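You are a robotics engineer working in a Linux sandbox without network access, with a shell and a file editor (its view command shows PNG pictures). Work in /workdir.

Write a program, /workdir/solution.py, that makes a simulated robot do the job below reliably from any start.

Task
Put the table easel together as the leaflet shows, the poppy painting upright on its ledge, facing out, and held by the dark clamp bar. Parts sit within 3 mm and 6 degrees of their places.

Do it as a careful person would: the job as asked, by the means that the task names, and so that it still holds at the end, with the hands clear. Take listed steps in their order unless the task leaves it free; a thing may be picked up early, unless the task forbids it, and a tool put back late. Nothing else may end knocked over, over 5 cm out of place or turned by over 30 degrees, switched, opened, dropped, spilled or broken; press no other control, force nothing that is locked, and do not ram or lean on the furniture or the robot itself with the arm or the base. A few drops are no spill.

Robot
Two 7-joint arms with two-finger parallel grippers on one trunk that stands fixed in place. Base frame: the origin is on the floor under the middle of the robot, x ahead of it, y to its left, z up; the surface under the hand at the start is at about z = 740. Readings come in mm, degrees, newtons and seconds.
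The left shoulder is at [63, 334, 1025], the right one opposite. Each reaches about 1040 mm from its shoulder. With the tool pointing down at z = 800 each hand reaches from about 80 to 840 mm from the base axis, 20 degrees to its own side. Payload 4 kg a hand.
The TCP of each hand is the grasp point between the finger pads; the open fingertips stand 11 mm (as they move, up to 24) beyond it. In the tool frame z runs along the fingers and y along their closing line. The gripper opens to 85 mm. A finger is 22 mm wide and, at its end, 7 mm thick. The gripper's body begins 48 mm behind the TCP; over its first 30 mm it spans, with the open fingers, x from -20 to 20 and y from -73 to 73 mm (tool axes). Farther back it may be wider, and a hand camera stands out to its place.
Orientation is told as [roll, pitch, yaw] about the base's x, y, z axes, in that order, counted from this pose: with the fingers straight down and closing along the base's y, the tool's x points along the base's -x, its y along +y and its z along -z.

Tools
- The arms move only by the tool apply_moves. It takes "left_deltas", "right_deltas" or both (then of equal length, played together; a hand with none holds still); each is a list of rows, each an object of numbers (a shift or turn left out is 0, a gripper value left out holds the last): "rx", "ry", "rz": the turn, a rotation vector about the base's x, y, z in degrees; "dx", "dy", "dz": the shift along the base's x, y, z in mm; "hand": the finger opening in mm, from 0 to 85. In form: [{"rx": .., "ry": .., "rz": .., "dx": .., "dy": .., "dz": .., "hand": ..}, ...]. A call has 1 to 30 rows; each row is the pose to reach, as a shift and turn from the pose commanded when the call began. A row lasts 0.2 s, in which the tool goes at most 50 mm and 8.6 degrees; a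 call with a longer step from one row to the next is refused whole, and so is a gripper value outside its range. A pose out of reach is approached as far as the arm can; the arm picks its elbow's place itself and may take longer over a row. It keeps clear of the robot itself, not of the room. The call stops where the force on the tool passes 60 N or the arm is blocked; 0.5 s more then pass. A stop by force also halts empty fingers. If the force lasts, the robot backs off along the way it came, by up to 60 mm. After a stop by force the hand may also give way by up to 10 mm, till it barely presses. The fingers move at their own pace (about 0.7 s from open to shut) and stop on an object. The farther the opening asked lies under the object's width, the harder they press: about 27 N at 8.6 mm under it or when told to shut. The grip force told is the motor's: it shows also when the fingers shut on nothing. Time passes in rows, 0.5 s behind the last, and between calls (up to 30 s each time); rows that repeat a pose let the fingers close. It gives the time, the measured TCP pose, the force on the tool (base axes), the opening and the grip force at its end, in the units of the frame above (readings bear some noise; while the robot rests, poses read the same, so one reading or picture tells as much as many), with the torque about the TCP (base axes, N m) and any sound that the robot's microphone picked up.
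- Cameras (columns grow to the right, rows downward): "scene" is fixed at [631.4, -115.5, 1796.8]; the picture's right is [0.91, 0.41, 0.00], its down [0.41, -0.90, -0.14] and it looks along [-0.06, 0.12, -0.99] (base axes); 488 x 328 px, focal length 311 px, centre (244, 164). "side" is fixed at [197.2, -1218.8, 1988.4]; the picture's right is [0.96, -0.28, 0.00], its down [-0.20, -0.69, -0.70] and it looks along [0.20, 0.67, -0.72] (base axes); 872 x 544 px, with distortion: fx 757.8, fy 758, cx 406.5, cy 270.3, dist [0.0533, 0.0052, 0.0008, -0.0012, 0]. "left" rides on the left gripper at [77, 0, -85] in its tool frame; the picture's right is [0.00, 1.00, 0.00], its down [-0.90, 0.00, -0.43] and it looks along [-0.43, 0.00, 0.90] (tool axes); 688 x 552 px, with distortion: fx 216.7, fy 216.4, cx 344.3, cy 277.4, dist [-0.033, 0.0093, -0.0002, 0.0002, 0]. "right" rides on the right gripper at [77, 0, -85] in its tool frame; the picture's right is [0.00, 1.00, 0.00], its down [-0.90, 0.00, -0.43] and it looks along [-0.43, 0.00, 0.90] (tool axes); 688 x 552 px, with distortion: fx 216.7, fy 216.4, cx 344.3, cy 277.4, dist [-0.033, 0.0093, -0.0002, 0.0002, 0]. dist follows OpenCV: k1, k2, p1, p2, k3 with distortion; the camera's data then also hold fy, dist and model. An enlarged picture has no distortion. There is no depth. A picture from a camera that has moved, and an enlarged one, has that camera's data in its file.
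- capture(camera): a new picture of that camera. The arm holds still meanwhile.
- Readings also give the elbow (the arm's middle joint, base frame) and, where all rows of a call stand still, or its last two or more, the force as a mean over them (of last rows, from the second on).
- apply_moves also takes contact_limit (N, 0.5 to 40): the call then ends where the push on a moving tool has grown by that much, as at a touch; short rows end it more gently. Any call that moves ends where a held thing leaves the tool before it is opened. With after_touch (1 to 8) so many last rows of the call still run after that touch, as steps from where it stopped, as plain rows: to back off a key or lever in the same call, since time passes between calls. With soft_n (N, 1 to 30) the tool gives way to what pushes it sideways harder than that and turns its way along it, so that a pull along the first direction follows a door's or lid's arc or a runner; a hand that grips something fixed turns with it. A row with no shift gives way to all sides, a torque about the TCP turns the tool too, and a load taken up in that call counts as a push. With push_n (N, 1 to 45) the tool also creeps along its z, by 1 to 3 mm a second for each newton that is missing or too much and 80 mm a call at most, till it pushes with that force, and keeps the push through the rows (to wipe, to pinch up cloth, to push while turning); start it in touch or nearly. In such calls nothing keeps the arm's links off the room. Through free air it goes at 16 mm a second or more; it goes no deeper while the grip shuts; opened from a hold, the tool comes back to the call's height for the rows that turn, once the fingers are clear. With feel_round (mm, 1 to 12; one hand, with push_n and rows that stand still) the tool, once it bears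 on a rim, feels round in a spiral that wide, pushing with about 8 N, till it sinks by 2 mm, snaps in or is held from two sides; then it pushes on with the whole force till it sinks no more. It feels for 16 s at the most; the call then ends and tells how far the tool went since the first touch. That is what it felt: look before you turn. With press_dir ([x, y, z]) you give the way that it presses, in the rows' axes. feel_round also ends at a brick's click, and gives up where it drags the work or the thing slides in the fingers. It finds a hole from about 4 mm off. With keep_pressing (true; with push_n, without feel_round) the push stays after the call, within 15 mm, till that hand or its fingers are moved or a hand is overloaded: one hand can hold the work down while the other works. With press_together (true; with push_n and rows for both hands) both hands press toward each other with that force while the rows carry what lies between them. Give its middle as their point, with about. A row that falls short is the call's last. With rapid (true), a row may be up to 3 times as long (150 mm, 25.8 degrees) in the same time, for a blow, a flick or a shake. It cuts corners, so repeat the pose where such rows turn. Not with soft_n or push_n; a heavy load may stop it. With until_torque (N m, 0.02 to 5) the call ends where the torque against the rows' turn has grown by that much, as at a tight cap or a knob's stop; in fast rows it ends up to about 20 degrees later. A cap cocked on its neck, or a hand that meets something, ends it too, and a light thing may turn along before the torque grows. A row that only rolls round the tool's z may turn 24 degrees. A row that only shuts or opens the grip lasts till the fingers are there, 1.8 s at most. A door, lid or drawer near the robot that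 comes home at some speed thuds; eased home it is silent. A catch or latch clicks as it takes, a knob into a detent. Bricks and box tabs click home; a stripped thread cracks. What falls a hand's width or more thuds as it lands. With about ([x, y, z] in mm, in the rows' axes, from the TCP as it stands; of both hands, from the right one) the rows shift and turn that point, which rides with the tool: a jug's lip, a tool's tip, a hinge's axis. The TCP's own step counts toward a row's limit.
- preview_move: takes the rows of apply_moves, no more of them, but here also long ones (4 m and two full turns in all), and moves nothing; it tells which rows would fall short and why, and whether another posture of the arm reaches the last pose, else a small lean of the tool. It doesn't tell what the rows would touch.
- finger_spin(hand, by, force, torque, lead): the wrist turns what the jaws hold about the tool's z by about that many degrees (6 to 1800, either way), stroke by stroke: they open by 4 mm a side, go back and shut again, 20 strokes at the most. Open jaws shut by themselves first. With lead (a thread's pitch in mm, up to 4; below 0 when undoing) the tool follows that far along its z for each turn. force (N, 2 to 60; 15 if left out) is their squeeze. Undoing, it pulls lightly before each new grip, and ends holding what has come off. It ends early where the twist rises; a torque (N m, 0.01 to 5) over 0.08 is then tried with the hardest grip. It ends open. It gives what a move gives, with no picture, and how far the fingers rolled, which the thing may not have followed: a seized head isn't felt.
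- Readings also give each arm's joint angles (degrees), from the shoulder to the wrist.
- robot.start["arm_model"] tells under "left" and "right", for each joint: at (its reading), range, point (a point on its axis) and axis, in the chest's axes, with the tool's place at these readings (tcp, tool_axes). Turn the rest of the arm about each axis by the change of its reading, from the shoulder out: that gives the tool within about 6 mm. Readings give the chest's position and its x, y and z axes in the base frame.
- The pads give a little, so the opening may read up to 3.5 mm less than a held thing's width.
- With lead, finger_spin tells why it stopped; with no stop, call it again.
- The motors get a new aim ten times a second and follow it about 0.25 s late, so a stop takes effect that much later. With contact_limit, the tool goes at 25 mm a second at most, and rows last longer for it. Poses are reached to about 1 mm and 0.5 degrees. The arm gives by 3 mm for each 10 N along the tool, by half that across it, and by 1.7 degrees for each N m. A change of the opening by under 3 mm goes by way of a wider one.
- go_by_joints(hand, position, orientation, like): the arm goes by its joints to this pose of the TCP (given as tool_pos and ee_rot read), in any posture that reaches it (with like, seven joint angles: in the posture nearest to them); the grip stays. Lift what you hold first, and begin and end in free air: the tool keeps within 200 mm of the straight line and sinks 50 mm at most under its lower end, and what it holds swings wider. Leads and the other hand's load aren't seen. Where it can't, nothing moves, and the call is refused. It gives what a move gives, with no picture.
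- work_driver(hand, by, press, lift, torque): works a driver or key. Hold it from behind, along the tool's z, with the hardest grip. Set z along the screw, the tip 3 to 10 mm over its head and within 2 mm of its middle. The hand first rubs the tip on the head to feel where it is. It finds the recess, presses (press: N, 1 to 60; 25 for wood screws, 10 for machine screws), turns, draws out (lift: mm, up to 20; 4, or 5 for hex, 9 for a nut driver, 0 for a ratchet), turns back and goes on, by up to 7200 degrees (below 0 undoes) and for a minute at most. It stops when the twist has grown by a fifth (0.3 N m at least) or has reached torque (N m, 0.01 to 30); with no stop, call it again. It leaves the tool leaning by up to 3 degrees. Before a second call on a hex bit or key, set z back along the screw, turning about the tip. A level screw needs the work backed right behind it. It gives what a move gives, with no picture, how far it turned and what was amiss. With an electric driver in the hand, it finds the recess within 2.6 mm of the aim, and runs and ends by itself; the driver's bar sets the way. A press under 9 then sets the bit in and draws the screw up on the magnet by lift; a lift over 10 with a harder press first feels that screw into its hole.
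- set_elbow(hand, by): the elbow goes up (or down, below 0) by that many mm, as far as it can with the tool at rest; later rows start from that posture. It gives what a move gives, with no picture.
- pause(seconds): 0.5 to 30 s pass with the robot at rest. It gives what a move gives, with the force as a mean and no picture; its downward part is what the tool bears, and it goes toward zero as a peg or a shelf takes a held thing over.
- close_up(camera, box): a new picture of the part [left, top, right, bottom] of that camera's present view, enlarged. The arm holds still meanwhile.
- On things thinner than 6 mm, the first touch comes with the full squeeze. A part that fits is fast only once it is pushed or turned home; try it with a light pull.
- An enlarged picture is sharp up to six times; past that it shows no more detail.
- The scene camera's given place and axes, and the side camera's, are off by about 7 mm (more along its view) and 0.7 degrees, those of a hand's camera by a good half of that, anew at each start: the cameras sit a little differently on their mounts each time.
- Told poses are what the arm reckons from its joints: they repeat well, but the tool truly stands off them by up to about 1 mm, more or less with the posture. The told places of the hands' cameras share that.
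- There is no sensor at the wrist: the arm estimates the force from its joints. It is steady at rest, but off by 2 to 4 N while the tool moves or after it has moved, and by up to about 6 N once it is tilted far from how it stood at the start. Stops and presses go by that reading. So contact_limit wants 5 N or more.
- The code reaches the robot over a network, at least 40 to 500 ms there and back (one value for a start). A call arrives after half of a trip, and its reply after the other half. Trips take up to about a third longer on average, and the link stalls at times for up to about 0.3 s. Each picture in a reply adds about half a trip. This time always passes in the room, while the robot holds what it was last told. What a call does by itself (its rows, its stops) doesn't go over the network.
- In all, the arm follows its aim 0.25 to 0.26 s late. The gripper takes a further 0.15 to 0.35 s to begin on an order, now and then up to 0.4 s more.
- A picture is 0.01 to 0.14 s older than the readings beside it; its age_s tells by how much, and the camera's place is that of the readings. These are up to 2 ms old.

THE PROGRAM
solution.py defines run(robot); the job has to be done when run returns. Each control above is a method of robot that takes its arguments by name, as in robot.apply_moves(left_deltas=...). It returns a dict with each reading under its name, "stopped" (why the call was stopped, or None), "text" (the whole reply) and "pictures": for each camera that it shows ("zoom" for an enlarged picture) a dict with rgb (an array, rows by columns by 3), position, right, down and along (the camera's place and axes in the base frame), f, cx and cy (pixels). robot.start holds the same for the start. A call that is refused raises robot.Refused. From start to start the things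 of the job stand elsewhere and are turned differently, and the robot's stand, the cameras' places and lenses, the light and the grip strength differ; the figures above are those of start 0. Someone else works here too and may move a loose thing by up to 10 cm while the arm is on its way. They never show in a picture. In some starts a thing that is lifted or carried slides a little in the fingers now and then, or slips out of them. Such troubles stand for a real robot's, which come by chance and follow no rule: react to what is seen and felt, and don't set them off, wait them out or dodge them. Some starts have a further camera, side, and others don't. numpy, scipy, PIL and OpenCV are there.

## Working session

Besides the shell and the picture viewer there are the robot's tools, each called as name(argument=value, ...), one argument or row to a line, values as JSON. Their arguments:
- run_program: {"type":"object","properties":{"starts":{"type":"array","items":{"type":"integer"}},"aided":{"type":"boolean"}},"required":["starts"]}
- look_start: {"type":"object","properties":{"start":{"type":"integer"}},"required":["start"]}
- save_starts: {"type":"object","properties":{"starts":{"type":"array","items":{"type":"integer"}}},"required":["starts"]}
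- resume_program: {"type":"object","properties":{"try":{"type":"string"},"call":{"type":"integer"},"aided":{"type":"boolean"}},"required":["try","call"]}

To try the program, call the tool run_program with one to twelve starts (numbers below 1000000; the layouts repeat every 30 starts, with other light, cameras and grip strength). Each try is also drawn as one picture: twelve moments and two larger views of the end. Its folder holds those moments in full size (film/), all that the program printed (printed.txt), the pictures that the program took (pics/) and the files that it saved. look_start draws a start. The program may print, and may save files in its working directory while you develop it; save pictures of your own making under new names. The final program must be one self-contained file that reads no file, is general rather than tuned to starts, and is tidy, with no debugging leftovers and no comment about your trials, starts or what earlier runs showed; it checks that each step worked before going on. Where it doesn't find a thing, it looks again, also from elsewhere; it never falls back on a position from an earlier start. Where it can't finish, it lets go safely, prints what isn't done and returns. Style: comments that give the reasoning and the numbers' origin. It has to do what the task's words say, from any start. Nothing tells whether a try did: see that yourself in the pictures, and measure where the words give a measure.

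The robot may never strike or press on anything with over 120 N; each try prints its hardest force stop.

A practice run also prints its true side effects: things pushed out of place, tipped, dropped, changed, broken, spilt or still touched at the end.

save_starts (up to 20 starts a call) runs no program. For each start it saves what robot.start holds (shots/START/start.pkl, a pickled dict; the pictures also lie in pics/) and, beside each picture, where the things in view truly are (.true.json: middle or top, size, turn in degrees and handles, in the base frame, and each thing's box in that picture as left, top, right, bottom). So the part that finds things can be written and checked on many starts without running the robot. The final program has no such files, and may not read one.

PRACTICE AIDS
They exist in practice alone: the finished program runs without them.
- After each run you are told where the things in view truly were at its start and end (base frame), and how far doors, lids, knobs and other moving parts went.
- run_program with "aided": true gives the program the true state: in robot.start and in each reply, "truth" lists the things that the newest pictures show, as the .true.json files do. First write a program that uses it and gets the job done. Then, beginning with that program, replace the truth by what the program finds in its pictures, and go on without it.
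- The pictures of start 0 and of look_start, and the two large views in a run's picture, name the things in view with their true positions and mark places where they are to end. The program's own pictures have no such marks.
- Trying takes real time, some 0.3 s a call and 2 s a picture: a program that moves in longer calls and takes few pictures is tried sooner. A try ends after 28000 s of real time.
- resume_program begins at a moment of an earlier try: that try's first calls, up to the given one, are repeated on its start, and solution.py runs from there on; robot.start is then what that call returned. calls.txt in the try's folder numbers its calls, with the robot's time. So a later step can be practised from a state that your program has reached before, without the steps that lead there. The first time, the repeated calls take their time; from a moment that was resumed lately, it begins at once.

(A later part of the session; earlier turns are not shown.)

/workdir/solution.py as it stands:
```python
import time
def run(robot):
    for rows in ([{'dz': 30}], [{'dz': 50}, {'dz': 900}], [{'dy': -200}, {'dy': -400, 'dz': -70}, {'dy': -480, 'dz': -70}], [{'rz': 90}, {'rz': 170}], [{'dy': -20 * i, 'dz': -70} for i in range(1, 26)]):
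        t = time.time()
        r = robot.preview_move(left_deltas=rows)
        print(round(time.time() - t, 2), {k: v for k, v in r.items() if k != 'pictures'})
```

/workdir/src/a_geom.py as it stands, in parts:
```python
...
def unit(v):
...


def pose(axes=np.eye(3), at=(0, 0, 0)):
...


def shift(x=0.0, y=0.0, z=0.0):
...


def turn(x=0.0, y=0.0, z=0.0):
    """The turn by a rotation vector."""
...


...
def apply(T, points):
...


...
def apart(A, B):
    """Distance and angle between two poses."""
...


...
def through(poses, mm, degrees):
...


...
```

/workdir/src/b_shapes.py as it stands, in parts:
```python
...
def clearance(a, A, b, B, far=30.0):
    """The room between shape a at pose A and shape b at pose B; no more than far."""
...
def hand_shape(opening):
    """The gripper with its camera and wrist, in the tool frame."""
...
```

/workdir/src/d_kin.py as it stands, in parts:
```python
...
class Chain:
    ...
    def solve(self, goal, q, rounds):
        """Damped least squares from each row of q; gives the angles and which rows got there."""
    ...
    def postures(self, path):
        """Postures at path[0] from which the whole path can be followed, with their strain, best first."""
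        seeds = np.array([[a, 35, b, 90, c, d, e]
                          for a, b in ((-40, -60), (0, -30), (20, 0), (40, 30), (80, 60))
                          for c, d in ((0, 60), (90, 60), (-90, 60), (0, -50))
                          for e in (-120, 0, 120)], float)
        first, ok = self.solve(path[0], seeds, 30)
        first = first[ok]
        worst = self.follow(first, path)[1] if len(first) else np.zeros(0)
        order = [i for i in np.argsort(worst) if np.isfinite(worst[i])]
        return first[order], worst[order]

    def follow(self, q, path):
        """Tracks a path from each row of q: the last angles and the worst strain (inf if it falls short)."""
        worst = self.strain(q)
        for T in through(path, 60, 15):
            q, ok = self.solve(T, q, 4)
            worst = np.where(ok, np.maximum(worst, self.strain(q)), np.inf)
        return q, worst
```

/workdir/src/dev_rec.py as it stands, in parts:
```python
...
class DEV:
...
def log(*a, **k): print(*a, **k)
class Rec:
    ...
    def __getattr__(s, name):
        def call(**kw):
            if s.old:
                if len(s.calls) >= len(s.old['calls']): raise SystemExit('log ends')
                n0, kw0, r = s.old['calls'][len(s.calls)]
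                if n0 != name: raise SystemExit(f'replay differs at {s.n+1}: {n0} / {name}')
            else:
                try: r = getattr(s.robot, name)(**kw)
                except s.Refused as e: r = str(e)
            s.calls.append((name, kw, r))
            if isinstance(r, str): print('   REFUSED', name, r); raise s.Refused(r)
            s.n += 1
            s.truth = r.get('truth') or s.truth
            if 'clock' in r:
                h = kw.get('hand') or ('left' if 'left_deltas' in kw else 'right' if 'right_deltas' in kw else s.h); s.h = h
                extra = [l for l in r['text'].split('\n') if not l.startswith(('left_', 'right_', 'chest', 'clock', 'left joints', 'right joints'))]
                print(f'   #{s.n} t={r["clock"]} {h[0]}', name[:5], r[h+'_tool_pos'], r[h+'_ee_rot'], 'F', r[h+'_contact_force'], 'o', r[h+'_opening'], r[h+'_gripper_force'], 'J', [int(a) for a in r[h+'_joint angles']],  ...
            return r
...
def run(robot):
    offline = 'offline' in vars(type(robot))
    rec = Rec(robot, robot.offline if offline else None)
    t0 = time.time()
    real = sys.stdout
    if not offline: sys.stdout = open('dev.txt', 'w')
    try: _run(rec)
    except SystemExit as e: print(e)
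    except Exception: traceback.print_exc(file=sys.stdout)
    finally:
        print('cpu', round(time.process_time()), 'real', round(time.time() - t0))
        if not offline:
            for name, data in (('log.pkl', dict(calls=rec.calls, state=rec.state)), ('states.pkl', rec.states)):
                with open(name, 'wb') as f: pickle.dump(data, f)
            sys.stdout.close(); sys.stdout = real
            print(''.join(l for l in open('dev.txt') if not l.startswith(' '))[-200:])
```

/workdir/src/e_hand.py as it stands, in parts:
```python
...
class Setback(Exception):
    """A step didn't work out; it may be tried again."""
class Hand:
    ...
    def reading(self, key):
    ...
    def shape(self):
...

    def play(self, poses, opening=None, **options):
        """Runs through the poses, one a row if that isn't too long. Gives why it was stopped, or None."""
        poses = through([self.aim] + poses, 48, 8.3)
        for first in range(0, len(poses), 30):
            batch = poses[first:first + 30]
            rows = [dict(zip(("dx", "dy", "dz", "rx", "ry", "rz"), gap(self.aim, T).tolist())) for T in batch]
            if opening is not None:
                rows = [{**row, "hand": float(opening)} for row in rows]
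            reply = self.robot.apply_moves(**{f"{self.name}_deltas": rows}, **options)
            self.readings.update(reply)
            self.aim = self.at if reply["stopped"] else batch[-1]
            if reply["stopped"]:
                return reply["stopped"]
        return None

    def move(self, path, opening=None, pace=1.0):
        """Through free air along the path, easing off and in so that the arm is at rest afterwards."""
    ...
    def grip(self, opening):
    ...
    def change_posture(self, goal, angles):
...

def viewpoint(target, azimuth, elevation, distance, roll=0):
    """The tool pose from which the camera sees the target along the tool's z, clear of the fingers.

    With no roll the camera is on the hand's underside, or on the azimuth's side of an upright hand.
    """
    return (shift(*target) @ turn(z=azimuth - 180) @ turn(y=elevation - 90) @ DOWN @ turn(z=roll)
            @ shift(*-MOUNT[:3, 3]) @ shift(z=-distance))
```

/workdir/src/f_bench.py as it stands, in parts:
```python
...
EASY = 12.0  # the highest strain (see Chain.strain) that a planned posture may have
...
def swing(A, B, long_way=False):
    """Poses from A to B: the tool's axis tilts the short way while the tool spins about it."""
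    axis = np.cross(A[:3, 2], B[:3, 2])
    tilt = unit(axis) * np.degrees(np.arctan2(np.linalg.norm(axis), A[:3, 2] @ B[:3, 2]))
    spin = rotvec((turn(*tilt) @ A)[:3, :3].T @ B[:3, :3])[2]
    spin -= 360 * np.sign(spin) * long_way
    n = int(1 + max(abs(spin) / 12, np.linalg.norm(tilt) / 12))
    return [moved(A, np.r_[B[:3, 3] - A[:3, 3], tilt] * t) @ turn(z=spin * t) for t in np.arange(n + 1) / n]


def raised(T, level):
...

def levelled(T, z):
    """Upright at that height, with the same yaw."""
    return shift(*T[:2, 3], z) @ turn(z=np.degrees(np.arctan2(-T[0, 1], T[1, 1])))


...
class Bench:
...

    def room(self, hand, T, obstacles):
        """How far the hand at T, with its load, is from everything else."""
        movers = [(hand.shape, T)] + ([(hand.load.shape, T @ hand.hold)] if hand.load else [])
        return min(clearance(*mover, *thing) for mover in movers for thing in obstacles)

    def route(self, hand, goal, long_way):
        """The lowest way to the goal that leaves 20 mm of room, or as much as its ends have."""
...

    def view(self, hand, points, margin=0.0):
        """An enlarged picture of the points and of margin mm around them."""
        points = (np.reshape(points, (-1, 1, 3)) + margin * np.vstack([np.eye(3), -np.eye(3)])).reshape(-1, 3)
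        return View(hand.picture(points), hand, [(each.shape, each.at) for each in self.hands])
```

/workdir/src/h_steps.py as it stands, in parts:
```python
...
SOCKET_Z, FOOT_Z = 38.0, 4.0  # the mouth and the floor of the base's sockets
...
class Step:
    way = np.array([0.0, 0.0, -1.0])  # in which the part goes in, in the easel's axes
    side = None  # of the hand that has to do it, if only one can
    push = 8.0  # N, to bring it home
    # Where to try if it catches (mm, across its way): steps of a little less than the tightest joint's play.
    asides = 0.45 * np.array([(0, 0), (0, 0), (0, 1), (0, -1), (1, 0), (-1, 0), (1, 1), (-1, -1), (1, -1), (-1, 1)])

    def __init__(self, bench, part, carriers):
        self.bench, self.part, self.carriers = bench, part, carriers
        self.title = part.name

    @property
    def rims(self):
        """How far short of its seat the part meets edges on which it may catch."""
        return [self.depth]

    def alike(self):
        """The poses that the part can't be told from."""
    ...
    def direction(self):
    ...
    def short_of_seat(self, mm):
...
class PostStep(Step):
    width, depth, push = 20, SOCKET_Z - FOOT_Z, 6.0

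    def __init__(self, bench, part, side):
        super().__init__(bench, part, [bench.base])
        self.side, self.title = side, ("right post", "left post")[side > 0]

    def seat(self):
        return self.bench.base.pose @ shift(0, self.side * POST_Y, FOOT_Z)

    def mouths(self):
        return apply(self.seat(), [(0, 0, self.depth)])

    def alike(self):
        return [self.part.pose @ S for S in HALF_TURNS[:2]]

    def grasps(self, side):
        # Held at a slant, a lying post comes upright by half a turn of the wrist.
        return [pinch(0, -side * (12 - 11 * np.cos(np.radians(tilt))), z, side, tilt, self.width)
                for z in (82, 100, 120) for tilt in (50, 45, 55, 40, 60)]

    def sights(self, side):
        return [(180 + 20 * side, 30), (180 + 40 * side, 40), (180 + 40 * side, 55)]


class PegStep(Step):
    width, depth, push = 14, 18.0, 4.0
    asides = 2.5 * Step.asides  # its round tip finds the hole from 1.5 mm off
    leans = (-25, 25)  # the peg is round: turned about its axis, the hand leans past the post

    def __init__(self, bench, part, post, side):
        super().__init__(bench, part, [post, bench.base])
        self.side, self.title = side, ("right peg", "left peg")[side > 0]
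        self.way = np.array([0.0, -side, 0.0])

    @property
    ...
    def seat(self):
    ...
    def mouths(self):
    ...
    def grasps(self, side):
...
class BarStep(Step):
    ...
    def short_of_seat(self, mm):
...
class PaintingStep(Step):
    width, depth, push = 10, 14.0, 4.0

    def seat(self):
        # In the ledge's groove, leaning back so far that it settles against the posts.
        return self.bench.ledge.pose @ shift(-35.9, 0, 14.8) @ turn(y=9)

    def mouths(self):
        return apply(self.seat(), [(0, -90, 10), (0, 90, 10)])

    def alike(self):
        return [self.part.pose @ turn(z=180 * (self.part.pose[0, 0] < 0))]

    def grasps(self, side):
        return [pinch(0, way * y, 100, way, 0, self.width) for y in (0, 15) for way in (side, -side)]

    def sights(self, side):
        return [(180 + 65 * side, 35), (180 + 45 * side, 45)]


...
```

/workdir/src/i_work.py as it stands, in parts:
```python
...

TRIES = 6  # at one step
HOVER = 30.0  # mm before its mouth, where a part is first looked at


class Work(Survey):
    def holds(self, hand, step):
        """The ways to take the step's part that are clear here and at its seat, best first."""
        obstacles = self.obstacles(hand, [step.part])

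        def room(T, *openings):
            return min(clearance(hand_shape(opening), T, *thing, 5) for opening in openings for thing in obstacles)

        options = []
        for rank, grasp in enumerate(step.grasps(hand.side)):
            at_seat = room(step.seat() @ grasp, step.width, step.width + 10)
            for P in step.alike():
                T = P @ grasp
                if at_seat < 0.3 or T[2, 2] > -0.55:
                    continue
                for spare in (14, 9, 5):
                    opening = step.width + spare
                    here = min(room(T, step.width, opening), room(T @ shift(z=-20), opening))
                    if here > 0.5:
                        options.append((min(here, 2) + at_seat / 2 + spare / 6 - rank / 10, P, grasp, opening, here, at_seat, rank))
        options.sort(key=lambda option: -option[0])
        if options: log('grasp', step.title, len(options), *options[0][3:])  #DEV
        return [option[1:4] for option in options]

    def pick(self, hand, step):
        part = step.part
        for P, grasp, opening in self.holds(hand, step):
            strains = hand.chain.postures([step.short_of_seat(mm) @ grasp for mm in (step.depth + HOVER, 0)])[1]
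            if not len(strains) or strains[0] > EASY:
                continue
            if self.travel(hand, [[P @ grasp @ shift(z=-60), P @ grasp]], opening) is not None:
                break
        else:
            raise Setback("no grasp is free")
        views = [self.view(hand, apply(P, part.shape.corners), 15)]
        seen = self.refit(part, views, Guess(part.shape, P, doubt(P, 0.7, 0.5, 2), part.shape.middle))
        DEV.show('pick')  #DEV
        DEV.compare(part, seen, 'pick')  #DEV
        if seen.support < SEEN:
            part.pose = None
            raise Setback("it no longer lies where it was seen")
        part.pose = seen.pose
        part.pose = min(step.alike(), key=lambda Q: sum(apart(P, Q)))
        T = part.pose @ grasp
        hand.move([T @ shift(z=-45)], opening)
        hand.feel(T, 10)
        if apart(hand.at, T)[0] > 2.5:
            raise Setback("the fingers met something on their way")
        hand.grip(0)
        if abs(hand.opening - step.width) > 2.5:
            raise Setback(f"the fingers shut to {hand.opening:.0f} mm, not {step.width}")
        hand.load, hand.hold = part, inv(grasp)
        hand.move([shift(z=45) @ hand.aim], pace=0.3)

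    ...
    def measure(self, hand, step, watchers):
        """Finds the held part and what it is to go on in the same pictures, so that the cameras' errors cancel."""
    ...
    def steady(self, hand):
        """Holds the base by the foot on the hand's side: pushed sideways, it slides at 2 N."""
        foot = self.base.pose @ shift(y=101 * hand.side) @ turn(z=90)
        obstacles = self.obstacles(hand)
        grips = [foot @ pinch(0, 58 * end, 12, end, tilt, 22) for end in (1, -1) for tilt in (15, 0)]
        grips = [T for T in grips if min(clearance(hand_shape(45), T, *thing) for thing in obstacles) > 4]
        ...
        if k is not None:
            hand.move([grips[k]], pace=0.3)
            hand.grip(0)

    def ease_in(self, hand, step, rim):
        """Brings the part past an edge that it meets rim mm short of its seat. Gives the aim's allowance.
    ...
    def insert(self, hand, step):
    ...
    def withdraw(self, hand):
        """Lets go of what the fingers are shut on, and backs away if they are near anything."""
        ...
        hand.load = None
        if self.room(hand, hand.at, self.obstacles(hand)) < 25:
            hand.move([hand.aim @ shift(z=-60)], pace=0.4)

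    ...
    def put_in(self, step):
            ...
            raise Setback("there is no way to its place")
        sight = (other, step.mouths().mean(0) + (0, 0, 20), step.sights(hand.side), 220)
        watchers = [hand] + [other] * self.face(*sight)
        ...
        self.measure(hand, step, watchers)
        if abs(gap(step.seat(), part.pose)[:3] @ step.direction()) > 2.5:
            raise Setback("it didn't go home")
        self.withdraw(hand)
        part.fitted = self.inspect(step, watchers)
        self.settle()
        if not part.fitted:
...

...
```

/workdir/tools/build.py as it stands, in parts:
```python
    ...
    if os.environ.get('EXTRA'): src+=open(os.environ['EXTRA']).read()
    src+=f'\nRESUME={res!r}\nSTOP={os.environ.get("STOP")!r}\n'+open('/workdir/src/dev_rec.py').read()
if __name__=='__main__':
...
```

```bash
cd /workdir && python3 - <<'E'
s=open('src/f_bench.py').read()
s=s.replace("n = int(1 + max(abs(spin) / 12, np.linalg.norm(tilt) / 12))","n = int(1 + max(abs(spin), np.linalg.norm(tilt)) / 25)")
i=s.index('    def room(self, hand, T, obstacles):'); j=s.index('    def view(self, hand, points')
s=s[:i]+'''    def route(self, movers, start, goal, obstacles, long_way):
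        """The lowest way from start to goal that leaves 25 mm of room, or as much as its ends have."""
        lowest = min(start[2, 3], goal[2, 3])
        leaving, arriving = (min(25, room(movers, T, obstacles) - 2) for T in (start, goal))
        for level in np.arange(lowest, max(lowest, self.board.pose[2, 3] + 460) + 1, 35):
            across = swing(raised(start, level), raised(goal, level), long_way)
            legs = ((across, 25), ([start, across[0]], min(8, leaving)), ([across[-1], goal], min(8, arriving)))
            if all(room(movers, T, obstacles) >= wanted for leg, wanted in legs for T in through(leg, 20, 6)):
                return [start] + across + [goal]
        return None

    def go_by_rows(self, hand, paths, opening, limit):
        """Goes to the beginning of the easiest path with a strain under the limit. Gives its number, or None."""
        joints = hand.reading("joint angles")[None]
        options = []
        for (k, path), long_way in itertools.product(enumerate(paths), (False, True)):
            way = swing(hand.at, path[0], long_way)
            strain = hand.chain.follow(joints, way + path)[0]
            if strain < limit:
                options.append((strain + 0.4 * len(way) + 0.3 * k, k, long_way))
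        for _, k, long_way in sorted(options)[:8]:
            way = self.route(hand.movers(), hand.at, paths[k][0], self.obstacles(hand), long_way)
            if way and hand.chain.follow(joints, way + paths[k])[0] < 1.5 * limit and hand.reaches(way + paths[k]):
                hand.move(way[1:], opening, 0.6 if hand.load else 1.0)
                return k
        return None

    def travel(self, hand, paths, opening=None):
        """Goes to the beginning of one of the paths (best first) that the arm can follow. Gives its number, or None.

        If none suits the arm's present posture, it takes up another where it parks, far from everything.
        """
        k = self.go_by_rows(hand, paths, opening, EASY)
        if k is not None:
            return k
        options = []
        for k, path in enumerate(paths[:12]):
            start = min(self.parking(hand), key=lambda T: apart(T, path[0])[1])
            postures, strains = hand.chain.postures(swing(start, path[0]) + path)
            if len(postures) and strains[0] < 1.5 * EASY:
                options.append((strains[0] + 0.3 * k, start, postures[0]))
        if not options:
            return None
        log('posture change', hand.name, min(options, key=lambda option: option[0])[::2])  #DEV
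        self.park(hand)
        hand.change_posture(*min(options, key=lambda option: option[0])[1:])
        return self.go_by_rows(hand, paths, opening, 2 * EASY)

    def parking(self, hand):
        """Upright poses in front of the hand's own shoulder, well above the finished easel."""
        spot = hand.chain.points[1] * (1, 1, 0) + (380, 70 * hand.side, self.board.pose[2, 3] + 340)
        return [shift(*spot) @ turn(z=-yaw * hand.side) @ DOWN for yaw in (135, 90, 180, 45, 225, 0, 270, 315)]

    def park(self, hand):
        spots = self.parking(hand)
        if apart(hand.at, spots[0])[0] > 20:
            if self.go_by_rows(hand, [[T] for T in spots], None, np.inf) is None:
                raise Setback(f"the {hand.name} arm finds no way back")
        if hand.opening < 80 and not hand.load:
            hand.grip(85)

    def face(self, hand, target, directions, distance, rolls=(180, 90, -90, 0)):
        """Brings the camera to that distance from the target, in one of the directions (azimuth, elevation)."""
        obstacles, other = self.obstacles(hand), self.other(hand)
        # The lens is wide: the hand may stand more upright than the line of sight, most so when side-on.
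        steeper = {180: 10, 90: 38, -90: 38, 0: 10}
        goals = []
        for (azimuth, elevation), roll in itertools.product(directions, rolls):
            eye = apply(shift(*target) @ turn(z=azimuth) @ turn(y=-elevation), (distance, 0, 0))
            T = viewpoint(eye, azimuth, min(90, elevation + steeper[roll]), roll)
            if room(hand.movers(), T, obstacles) > 25 and clearance(hand.shape, T, other.shape, other.at, 70) > 60:
                goals.append([T])
        return self.travel(hand, goals) is not None

'''+s[j:]
s=s.replace('''def levelled(T, z):''','''def room(movers, T, obstacles, far=30.0):
    """How far things that ride with a tool at T (each a shape and its pose in the tool frame) are from obstacles."""
    return min(clearance(shape, T @ hold, *thing, far) for shape, hold in movers for thing in obstacles)


def levelled(T, z):''')
open('src/f_bench.py','w').write(s)

s=open('src/e_hand.py').read()
s=s.replace('''    def play(self, poses, opening=None, **options):''','''    def movers(self):
        return [(self.shape, np.eye(4))] + ([(self.load.shape, self.hold)] if self.load else [])

    def rows(self, poses, opening=None):
        fingers = {} if opening is None else {"hand": float(opening)}
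        keys = ("dx", "dy", "dz", "rx", "ry", "rz")
        return {f"{self.name}_deltas": [dict(zip(keys, gap(self.aim, T).tolist()), **fingers) for T in poses]}

    def reaches(self, path):
        """Asks the robot, which also knows where its trunk and its other arm are."""
        turns = [B for A, B in zip(path, path[1:]) if sum(apart(A, B)) > 0.1] + path[-1:]
        return "fall short" not in self.robot.preview_move(**self.rows(turns[:30]))["text"]

    def play(self, poses, opening=None, **options):''')
i=s.index('            rows = [dict(zip(("dx"'); j=s.index('            self.readings.update(reply)')
s=s[:i]+'''            reply = self.robot.apply_moves(**self.rows(batch, opening), **options)
'''+s[j:]
i=s.index('def viewpoint')
s=s[:i]+'''def viewpoint(eye, azimuth, elevation, roll):
    """The tool pose that has the camera at eye and points down from that azimuth and elevation.

    With no roll the camera is on the hand's underside, or on the azimuth's side of an upright hand.
    """
    return shift(*eye) @ turn(z=azimuth - 180) @ turn(y=elevation - 90) @ DOWN @ turn(z=roll) @ shift(*-MOUNT[:3, 3])


'''
open('src/e_hand.py','w').write(s)

s=open('src/d_kin.py').read()
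s=s.replace("worst = self.follow(first, path)[1] if","worst = self.follow(first, path) if")
i=s.index('    def follow')
s=s[:i]+'''    def follow(self, q, path):
        """Tracks a path from each row of q, as the arm does. Gives the worst strains (inf where it falls short)."""
        worst, at_first = np.zeros(len(q)), self.strain(q)
        for T in through(path, 60, 15):
            q, ok = self.solve(T, q, 4)
            strain = self.strain(q)
            at_first = np.minimum(at_first, strain)  # getting out of a strained posture is no strain
            worst = np.where(ok, np.maximum(worst, strain * (strain > at_first + 1)), np.inf)
            if np.isinf(worst).all():
                break
        return np.maximum(worst, self.strain(q))


'''
open('src/d_kin.py','w').write(s)

s=open('src/h_steps.py').read()
s=s.replace('''    push = 8.0  # N, to bring it home
''','''    push = 8.0  # N, to bring it home
    hover = 30.0  # mm before its mouth, where it is first looked at
    # From where the other hand watches, best first: so far round to its own side, and so high (degrees).
    sights = [(10, 20), (25, 25), (40, 30), (40, 45)]
''')
import re
s=re.sub(r'\n    def sights\(self, side\):\n(        .*\n)+','',s)
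s=s.replace('''    width, depth, push = 20, SOCKET_Z - FOOT_Z, 6.0
''','''    width, depth, push = 20, SOCKET_Z - FOOT_Z, 6.0
    sights = [(20, 30), (40, 40), (40, 55)]
''')
s=s.replace("    width, depth, push = 14, 18.0, 4.0\n","    width, depth, push, hover = 14, 18.0, 4.0, 14.0\n")
s=s.replace('''    width, depth, push = 10, 14.0, 4.0
''','''    width, depth, push = 10, 14.0, 4.0
    sights = [(65, 35), (45, 45), (80, 45)]
''')
open('src/h_steps.py','w').write(s)

s=open('src/i_work.py').read()
s=s.replace("HOVER = 30.0  # mm before its mouth, where a part is first looked at\n","").replace("HOVER","step.hover")
i=s.index('    def holds'); j=s.index('        views = [self.view(hand, apply(P, part.shape.corners), 15)]')
s=s[:i]+'''    def holds(self, hand, step):
        """The ways to take the step's part that are clear here and on the way in, best first."""
        obstacles = self.obstacles(hand, [step.part])

        def clear(opening, *poses):
            return min(room([(hand_shape(opening), np.eye(4))], T, obstacles, 5) for T in poses)

        options = []
        for rank, grasp in enumerate(step.grasps(hand.side)):
            way_in = [step.short_of_seat(mm) @ grasp for mm in np.linspace(0, step.depth + step.hover, 4)]
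            there = min(clear(step.width, *way_in), clear(step.width + 10, way_in[0]))
            for P in step.alike():
                T = P @ grasp
                if there < 0.3 or T[2, 2] > -0.55:
                    continue
                for spare in (14, 9, 5):
                    here = min(clear(step.width, T), clear(step.width + spare, T, T @ shift(z=-20)))
                    if here > 0.5:
                        options.append((min(here, 2) + there / 2 + spare / 6 - rank / 10, P, grasp, step.width + spare, here, there, rank))
                        break
        options.sort(key=lambda option: -option[0])
        if options: log('grasp', step.title, len(options), *options[0][3:])  #DEV
        return [option[1:4] for option in options]

    def pick(self, hand, step):
        part = step.part
        obstacles = self.obstacles(hand, [part])
        for P, grasp, opening in self.holds(hand, step):
            T, movers = P @ grasp, [(hand_shape(step.width), np.eye(4)), (part.shape, inv(grasp))]
            before, seated = (step.short_of_seat(mm) @ grasp for mm in (step.depth + step.hover, 0))
            carries = [self.route(movers, shift(z=LIFT) @ T, before, obstacles, long_way) for long_way in (False, True)]
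            paths = [[T @ shift(z=-60), T] + carry + [seated, seated @ shift(z=-60)] for carry in carries if carry]
            log('   carries', len(paths))  #DEV
            if self.travel(hand, paths, opening) is not None:
                break
        else:
            raise Setback("no grasp is free")
'''+s[j:]
s=s.replace("TRIES = 6  # at one step\n","TRIES = 6  # at one step\nLIFT = 45.0  # mm straight up, clear of the other parts\n").replace("shift(z=45) @ hand.aim","shift(z=LIFT) @ hand.aim")
s=s.replace("if self.room(hand, hand.at, self.obstacles(hand)) < 25:","if room(hand.movers(), hand.at, self.obstacles(hand)) < 20:")
s=s.replace("for tilt in (15, 0)]","for tilt in (25, 15)]")
s=s.replace('''            hand.move([grips[k]], pace=0.3)
            hand.grip(0)
''','''            hand.move([grips[k]], pace=0.3)
            hand.grip(0)
        return k is not None
''')
i=s.index('        sight = (other,'); j=s.index('        if abs(gap(step.seat(), part.pose)[:3] @ step.direction()) > 2.5')
s=s[:i]+'''        sights = [(azimuth, elevation) for round_by, elevation in step.sights
                  for azimuth in (180 + round_by * hand.side, -round_by * hand.side)]
        watching = part.shape is PEG and self.steady(other) or self.face(other, step.mouths().mean(0) + (0, 0, 20), sights, 220)
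        watchers = [hand] + [other] * watching
        self.measure(hand, step, watchers)
        hand.move([step.short_of_seat(step.depth + 6) @ inv(hand.hold)], pace=0.2)
        self.measure(hand, step, watchers)
        self.insert(hand, step)
        self.measure(hand, step, watchers)
'''+s[j:]
s=s.replace('''        self.withdraw(hand)
        part.fitted''','''        self.withdraw(hand)
        self.withdraw(other)
        part.fitted''')
open('src/i_work.py','w').write(s)
s=open('src/dev_rec.py').read()
s=s.replace("            if 'clock' in r:\n","            if 'fall short' in r.get('text', '') and name == 'preview_move': print('   PREVIEW', r['text'][:200])\n            if 'clock' in r:\n")
open('src/dev_rec.py','w').write(s)
E
python3 tools/build.py dev 023 77
```

```text
(no output)
```

resume_program(
  try="023_start0",
  call=77,
  aided=true,
)

```text
start 0: the program ran to its end; ended at 343 s after 73 calls; force stops 0; side effects: easel base is still touched; easel peg right is still touched; picture: runs/025_start0/film.png
truly, at the start (base frame, mm): easel post middle [470.0, 219.0, 763.0], turned 89.0 degrees; easel peg middle [465.0, 16.0, 755.0], turned -164.0 degrees; easel post middle [470.0, -289.0, 763.0], turned 91.0 degrees; easel peg middle [465.0, -86.0, 755.0], turned -164.0 degrees; easel ledge middle [542.0, 220.0, 770.0], turned -90.0 degrees; poppy painting middle [615.0, -275.0, 808.0], turned -90.0 degrees; dark clamp bar middle [674.0, 299.0, 762.0], turned 18.0 degrees; easel top rail middle [530.0, -285.0, 763.0], turned -90.0 degrees; easel base middle [575.0, -35.0, 767.0], turned -90.0 degrees; table easel drawing board middle [570.0, -35.0, 751.0], turned -90.0 degrees; table easel leaflet middle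 [890.0, -113.0, 873.0], turned -78.0 degrees
truly, at the end (base frame, mm): easel post middle [578.0, 23.0, 881.0], turned 89.0 degrees; easel peg middle [578.0, 31.0, 814.0], turned 166.0 degrees; easel post middle [468.0, -266.0, 763.0], turned -92.0 degrees; easel peg middle [576.0, -134.0, 813.0], turned -5.0 degrees; easel ledge middle [542.0, 220.0, 770.0], turned -90.0 degrees; poppy painting middle [615.0, -275.0, 808.0], turned -90.0 degrees; dark clamp bar middle [674.0, 299.0, 762.0], turned 18.0 degrees; easel top rail middle [530.0, -285.0, 763.0], turned -90.0 degrees; easel base middle [577.0, -37.0, 767.0], turned -91.0 degrees; table easel drawing board middle [570.0, -35.0, 751.0], turned -90.0 degrees; table easel leaflet middle [890.0, -113.0, 873.0], turned -78.0 degrees
.64,   61.98]))
pick peg [465.53 -85.85 755.47] [ -38.91    0.45 -175.63] (1.0, 94) err [0.53 0.15 0.47]
The right peg: the post isn't to be seen where it should be.
setback with load
cpu 11 real 246
```

```bash
cd /workdir && grep -v '^   #' runs/025*/dev.txt | cut -c1-170 | head -120
```

```text
The left peg: the right arm fell short.
board [571.66 -34.51 748.48] 0.89 410
review base [576.76 -34.8  767.16] [0.1  0.09 0.01] (0.93, 649) err [1.76 0.2  0.16]
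review ledge [543.97 220.64 770.91] [ 0.4  -1.09  0.1 ] (0.96, 414) err [1.97 0.64 0.91]
review painting [ 615.25 -275.71  809.28] [ 0.05 -0.23 -0.43] (1.0, 31) err [ 0.25 -0.71  1.28]
review clamp bar [675.28 300.06 762.05] [ -7.74   9.18 107.48] (0.0, 0) err [1.28 1.06 0.05]
review top rail [ 530.12 -285.53  763.8 ] [   0.62    1.09 -179.98] (1.0, 10) err [ 0.12 -0.53  0.8 ]
review peg [466.21  16.58 754.07] [1.63 0.89 0.1 ] (1.0, 194) err [ 1.21  0.58 -0.93]
review peg [466.27 -86.45 753.5 ] [  -1.51   -3.42 -179.54] (0.88, 185) err [ 1.27 -0.45 -1.5 ]
grasp left peg 2 28 2.21474525542261 1.497793687012356 0
   carries 2
   PREVIEW left hand would fall short: row 9, 10, 11, 12 (row 9: joint 6, 7 at its end (1 is at the shoulder); short by 117.0 mm and 2.0 degrees; another posture of the a
posture change left (np.float64(0.18933648516195867), array([ -61.25,   37.62,  -93.24,   85.06, -142.21,  -95.89,   61.72]))
pick peg [465.03  16.   754.69] [-0.17 25.    0.02] (1.0, 90) err [ 0.03 -0.   -0.31]
  moved [ 0.19  0.11 -0.41  0.63  0.58  0.71] peg [576.76  63.94 813.99] [0.7  0.55 0.88] (1.0, 183) err [ 0.76 -0.06 -0.01]
  moved [-1.32  0.76  0.22  0.73  0.11 -1.17] post [575.64  24.35 881.69] [ 0.73  0.11 -1.16] (1.0, 148) err [ 0.64 -1.65  0.69]
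  moved [-0.78  0.07 -0.18 -0.01 -0.07 -0.07] base [575.93 -34.69 767.3 ] [-0.01 -0.07 -0.06] (0.98, 189) err [0.93 0.31 0.3 ]
  rel [ 1.1  31.73 -0.8  -0.03  0.43  2.05]
  moved [-0.2   0.35  0.5  -0.13  0.45 -0.86] peg [575.54  56.82 814.97] [ 0.75  0.76 -1.93] (0.97, 155) err [ 0.54 -0.18  0.97]
  moved [-0.25 -0.05  0.06 -0.04  0.18 -0.11] post [575.8   24.39 881.75] [ 0.69  0.29 -1.27] (1.0, 143) err [ 0.8  -0.61  0.75]
  moved [ 0.1   0.4  -0.05  0.01 -0.04 -0.32] base [576.02 -34.28 767.25] [ 0.   -0.11 -0.38] (0.99, 111) err [1.02 0.72 0.25]
  rel [-0.08 24.62  0.13  0.06  0.47 -0.66]
  peck 0 [0. 0. 0.] [-0.01 -4.75  0.08  0.02  0.18  0.2 ]
  moved [ 0.27 -0.28 -0.57 -0.02 -0.21  0.47] peg [576.14  30.54 814.43] [ 0.79  0.26 -0.39] (1.0, 62) err [0.14 0.54 0.43]
  moved [ 1.33 -0.8  -0.03  0.68 -0.44 -1.34] post [576.09  22.06 881.7 ] [ 1.38 -0.14 -2.61] (0.98, 117) err [1.09 0.06 0.7 ]
  moved [ 0.59 -1.3   0.03 -0.02 -0.04 -0.06] base [576.59 -35.58 767.28] [-0.01 -0.15 -0.44] (0.99, 104) err [0.59 0.42 0.28]
  rel [-0.48 -0.12 -0.46 -0.59  0.39  2.22]
verify peg [578.28  31.61 814.14] [-3.03  0.34 -0.89] (0.98, 111) err [ 0.28 -0.39  0.14]
verify base [577.16 -35.86 767.27] [ 0.01 -0.12 -0.66] (0.99, 259) err [0.16 0.14 0.27]
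verify post [577.99  23.4  881.72] [ 0.72  0.09 -2.62] (1.0, 118) err [-0.01 -0.6   0.72]
DONE left peg 126 [ 0.05  0.36 -0.67 -3.75  0.33  1.73]
CHECKPOINT 126 cpu 7
grasp right peg 2 28 2.299376832211834 1.4977936870123436 0
   carries 2
   carries 2
   PREVIEW right hand would fall short: row 9, 10, 11, 12, 13, 14, 15, 16, 17, 18, 19, 20, 21 (row 9: joint 6, 7 at its end (1 is at the shoulder); short by 2.0 mm and 72
posture change right (np.float64(0.14077846485145004), array([ -62.03,   37.29,  -93.45,   85.55, -142.58,  -95.64,   61.98]))
pick peg [465.53 -85.85 755.47] [ -38.91    0.45 -175.63] (1.0, 94) err [0.53 0.15 0.47]
  moved [ 0.74  1.04 -0.88 -1.41  0.09 -1.49] peg [ 576.77 -133.28  813.75] [  0.57   1.85 177.78] (1.0, 165) err [0.77 0.72 0.75]
  moved [ 1.66  0.92  0.06 -0.86  0.08  1.32] post [578.31 -93.   881.52] [-0.86  0.07  0.66] (0.25, 147) err [   0.31 -116.      0.52]
The right peg: the post isn't to be seen where it should be.
setback with load
cpu 11 real 246
```

```bash
cd /workdir && python3 - <<'E'
import pickle,numpy as np
np.set_printoptions(precision=0,suppress=True,linewidth=200)
L=pickle.load(open('runs/025_start0/log.pkl','rb'))['calls']
last=None
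for n,kw,r in L:
    if n=='preview_move' and 'short' in r['text']:
        print(last['left_joint angles'],last['right_joint angles'],r['text']); print(np.array([list(x.values()) for x in list(kw.values())[0]]))
    if 'clock' in r: last=r
E
head -12 runs/025*/dev.txt | cut -c1-250
```

```text
[15.3, 34.5, -21.5, 59.3, 12.1, 88.1, 56.3] [-54.2, 19.1, -59.9, 85.5, 16.6, 85.1, 38.9] left hand would fall short: row 9, 10, 11, 12 (row 9: joint 6, 7 at its end (1 is at the shoulder); short by 117.0 mm and 2.0 degrees; another posture of the arm reaches the last pose)
[[ -10.   -6.  -10.   -2.    0.   23.]
 [ -20.  -12.  -20.   -3.    1.   45.]
 [ -30.  -17.  -30.   -4.    3.   68.]
 [ -41.  -23.  -39.   -5.    5.   90.]
 [ -51.  -29.  -49.   -5.    8.  112.]
 [ -61.  -35.  -59.   -5.   11.  135.]
 [ -71.  -40.  -69.   -3.   16.  157.]
 [ -82.  -46.  -78.    0.  -20. -179.]
 [ -82.  -46. -218.    0.  -20. -179.]
 [ -82.  -60. -277.    0.  -20. -179.]
 [ -82.  -60. -232.    0.  -20. -179.]
 [ -82.  -60.   13.    0.  -20. -179.]
 [  19.  -12.   13.  -38.   20.  172.]
 [  19.  -12. -220.  -38.   20.  172.]
 [  19.  -44. -220.  -38.   20.  172.]
 [  -5.  -30. -167.  -38.   20.  172.]
 [  -5.  -30. -167.  -38.   20.  172.]]
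[-61.5, 35.4, -90.3, 85.1, -144.4, -94.1, 64.1] [-3.2, 41.4, -53.2, 122.0, 87.3, 46.0, 69.5] right hand would fall short: row 9, 10, 11, 12, 13, 14, 15, 16, 17, 18, 19, 20, 21 (row 9: joint 6, 7 at its end (1 is at the shoulder); short by 2.0 mm and 72.0 degrees; another posture of the arm reaches the last pose)
[[   0.    0.  140.    0.   -0.   -0.]
 [  -1.    2.  140.   11.    2.  -22.]
 [  -3.    3.  140.   21.    5.  -45.]
 [  -5.    5.  140.   30.    8.  -68.]
 [  -6.    7.  140.   38.   11.  -91.]
 [  -8.    8.  140.   45.   13. -115.]
 [  -9.   10.  140.   49.   14. -140.]
 [ -11.   12.  140.   52.   14. -165.]
 [ -12.   13.  140.  -43.  -10.  156.]
 [ -14.   15.  140.  -31.   -4.  134.]
 [ -15.   16.  140.  -19.    3.  112.]
 [ -17.   18.  140.   -9.    9.   90.]
 [ -17.   18.   -0.   -9.    9.   90.]
 [ -17.   32.  -58.   -9.    9.   90.]
 [ -17.   32.  -13.   -9.    9.   90.]
 [ -17.   32.  232.   -9.    9.   90.]
 [  83.  -17.  232.  -29.  -10.   85.]
 [  83.  -17.   -2.  -29.  -10.   85.]
 [  83.   15.   -2.  -29.  -10.   85.]
 [  59.    2.   51.  -29.  -10.   85.]
 [  59.    2.   51.  -29.  -10.   85.]]
   #79 t=199.6 r apply [374.4, -500.4, 1079.4] [-0.2, 0.4, -111.7] F [1.4, -1.4, -0.4] o 30.0 0.1 J [-85, 21, -78, 91, 20, 84, 73] 
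The left peg: the right arm fell short.
   #81 t=202.6 r apply [440.6, -405.5, 1088.1] [-0.1, -0.3, -135.4] F [0.8, -1.0, -3.1] o 30.0 0.1 J [-54, 19, -59, 85, 16, 85, 38] 
   #82 t=204.9 r apply [440.5, -405.5, 1088.2] [-0.1, -0.2, -135.3] F [2.1, -2.0, -3.4] o 85.0 0.1 J [-54, 19, -60, 85, 16, 85, 38] 
   #84 t=208.2 l apply [381.6, -59.8, 1054.5] [-0.1, -0.1, -90.3] F [-0.6, -0.2, -0.3] o 84.6 0.2 J [58, 27, 14, 69, -6, 84, -134] 
   #87 t=215.4 l apply [548.1, 93.7, 1054.4] [-0.1, -0.1, 90.1] F [-0.4, -0.2, 0.0] o 84.6 0.0 J [15, 34, -21, 59, 12, 88, 56] 
board [571.66 -34.51 748.48] 0.89 410
review base [576.76 -34.8  767.16] [0.1  0.09 0.01] (0.93, 649) err [1.76 0.2  0.16]
review ledge [543.97 220.64 770.91] [ 0.4  -1.09  0.1 ] (0.96, 414) err [1.97 0.64 0.91]
review painting [ 615.25 -275.71  809.28] [ 0.05 -0.23 -0.43] (1.0, 31) err [ 0.25 -0.71  1.28]
review clamp bar [675.28 300.06 762.05] [ -7.74   9.18 107.48] (0.0, 0) err [1.28 1.06 0.05]
review top rail [ 530.12 -285.53  763.8 ] [   0.62    1.09 -179.98] (1.0, 10) err [ 0.12 -0.53  0.8 ]
```

```bash
cd /workdir && python3 - <<'E'
s=open('src/e_hand.py').read()
i=s.index('    def rows('); j=s.index('    def reaches')
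s=s[:i]+'''    def rows(self, poses, opening=None):
        rows, before = [], np.zeros(3)
        for T in poses:
            row = gap(self.aim, T)
            # Past half a turn the rotation vector has to go on growing, not flip.
            row[3:] = before = min(row[3:], row[3:] - 360 * unit(row[3:]), key=lambda r: np.linalg.norm(r - before))
            rows.append(dict(zip(("dx", "dy", "dz", "rx", "ry", "rz"), row.tolist())))
            if opening is not None:
                rows[-1]["hand"] = float(opening)
        return {f"{self.name}_deltas": rows}

'''+s[j:]
open('src/e_hand.py','w').write(s)
s=open('src/dev_rec.py').read()
s=s.replace("print(''.join(l for l in open('dev.txt') if not l.startswith(' '))[-200:])","print(''.join(l for l in open('dev.txt') if l.startswith(('The ', 'cpu', 'Not', 'Trace')))[-500:])")
open('src/dev_rec.py','w').write(s)
E
python3 tools/build.py dev
```

```text
(no output)
```

run_program(
  starts=[1,2,3],
  aided=true,
)

```text
start 1: the program ran to its end; ended at 363 s after 206 calls; force stops 0; side effects: easel ledge is still touched; picture: runs/026_start1/film.png
truly, at the start (base frame, mm): easel post middle [420.0, 269.0, 763.0], turned 83.0 degrees; easel peg middle [415.0, 66.0, 755.0], turned -164.0 degrees; easel post middle [420.0, -239.0, 763.0], turned 96.0 degrees; easel peg middle [415.0, -36.0, 755.0], turned -164.0 degrees; easel ledge middle [492.0, 270.0, 770.0], turned -90.0 degrees; poppy painting middle [565.0, -225.0, 808.0], turned -90.0 degrees; dark clamp bar middle [623.0, 284.0, 763.0], turned -81.0 degrees; easel top rail middle [665.0, -75.0, 755.0], turned 87.0 degrees; easel base middle [525.0, 15.0, 767.0], turned -90.0 degrees; table easel drawing board middle [520.0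, 15.0, 751.0], turned -90.0 degrees; table easel leaflet middle [831.0, -70.0, 873.0], turned -79.0 degrees
truly, at the end (base frame, mm): easel post middle [524.0, 74.0, 881.0], turned 90.0 degrees; easel peg middle [524.0, 82.0, 814.0], turned 168.0 degrees; easel post middle [524.0, -46.0, 881.0], turned 91.0 degrees; easel peg middle [524.0, -53.0, 814.0], turned 12.0 degrees; easel ledge middle [507.0, 14.0, 1049.0], turned -90.0 degrees; poppy painting middle [565.0, -225.0, 808.0], turned -90.0 degrees; dark clamp bar middle [623.0, 284.0, 763.0], turned -81.0 degrees; easel top rail middle [665.0, -75.0, 755.0], turned 87.0 degrees; easel base middle [524.0, 14.0, 767.0], turned -90.0 degrees; table easel drawing board middle [520.0, 15.0, 751.0], turned -90.0 degrees; table easel leaflet middle [831.0, -70.0, 873.0], turned -79.0 degrees
The ledge: the ledge isn't to be seen where it should be.
cpu 89 real 531

start 2: the program ran to its end; ended at 560 s after 324 calls; force stops 0; side effects: none; picture: runs/026_start2/film.png
truly, at the start (base frame, mm): easel post middle [320.0, 269.0, 763.0], turned 87.0 degrees; easel peg middle [315.0, 66.0, 755.0], turned -164.0 degrees; easel post middle [320.0, -239.0, 763.0], turned 92.0 degrees; easel peg middle [315.0, -36.0, 755.0], turned -164.0 degrees; easel ledge middle [392.0, 270.0, 770.0], turned -90.0 degrees; poppy painting middle [465.0, -225.0, 808.0], turned -90.0 degrees; dark clamp bar middle [536.0, 323.0, 763.0], turned 136.0 degrees; easel top rail middle [380.0, -235.0, 763.0], turned -90.0 degrees; easel base middle [425.0, 15.0, 767.0], turned -90.0 degrees; table easel drawing board middle [420.0, 15.0, 751.0], turned -90.0 degrees; table easel leaflet middle [738.0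, 87.0, 873.0], turned -88.0 degrees
truly, at the end (base frame, mm): easel post middle [423.0, 75.0, 881.0], turned 89.0 degrees; easel peg middle [424.0, 83.0, 813.0], turned 165.0 degrees; easel post middle [421.0, -45.0, 881.0], turned 89.0 degrees; easel peg middle [422.0, -53.0, 813.0], turned 167.0 degrees; easel ledge middle [407.0, 15.0, 834.0], turned -91.0 degrees; poppy painting middle [396.0, 15.0, 893.0], turned -91.0 degrees; dark clamp bar middle [415.0, 16.0, 960.0], turned -91.0 degrees; easel top rail middle [421.0, 16.0, 999.0], turned -91.0 degrees; easel base middle [423.0, 15.0, 767.0], turned -91.0 degrees; table easel drawing board middle [420.0, 15.0, 751.0], turned -90.0 degrees; table easel leaflet middle [738.0, 87.0, 873.0], turned -88.0 degrees
cpu 100 real 761

start 3: the program ran to its end; ended at 281 s after 128 calls; force stops 0; side effects: none; picture: runs/026_start3/film.png
truly, at the start (base frame, mm): easel post middle [370.0, 169.0, 763.0], turned 91.0 degrees; easel peg middle [365.0, -34.0, 755.0], turned -164.0 degrees; easel post middle [370.0, -339.0, 763.0], turned 89.0 degrees; easel peg middle [365.0, -136.0, 755.0], turned -164.0 degrees; easel ledge middle [442.0, 170.0, 770.0], turned -90.0 degrees; poppy painting middle [515.0, -325.0, 808.0], turned -90.0 degrees; dark clamp bar middle [532.0, 170.0, 763.0], turned -90.0 degrees; easel top rail middle [464.0, -299.0, 755.0], turned 76.0 degrees; easel base middle [475.0, -85.0, 767.0], turned -90.0 degrees; table easel drawing board middle [470.0, -85.0, 751.0], turned -90.0 degrees; table easel leaflet middle [749.0, -151.0, 873.0], turned -92.0 degrees
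truly, at the end (base frame, mm): easel post middle [475.0, -24.0, 881.0], turned 89.0 degrees; easel peg middle [365.0, -34.0, 755.0], turned -164.0 degrees; easel post middle [475.0, -144.0, 881.0], turned 90.0 degrees; easel peg middle [365.0, -136.0, 755.0], turned -164.0 degrees; easel ledge middle [442.0, 170.0, 770.0], turned -90.0 degrees; poppy painting middle [515.0, -325.0, 808.0], turned -90.0 degrees; dark clamp bar middle [532.0, 170.0, 763.0], turned -90.0 degrees; easel top rail middle [464.0, -299.0, 755.0], turned 76.0 degrees
The left peg: it found no way there; nothing moved.
Traceback (most recent call last):
Traceback (most recent call last):
cpu 95 real 418
```

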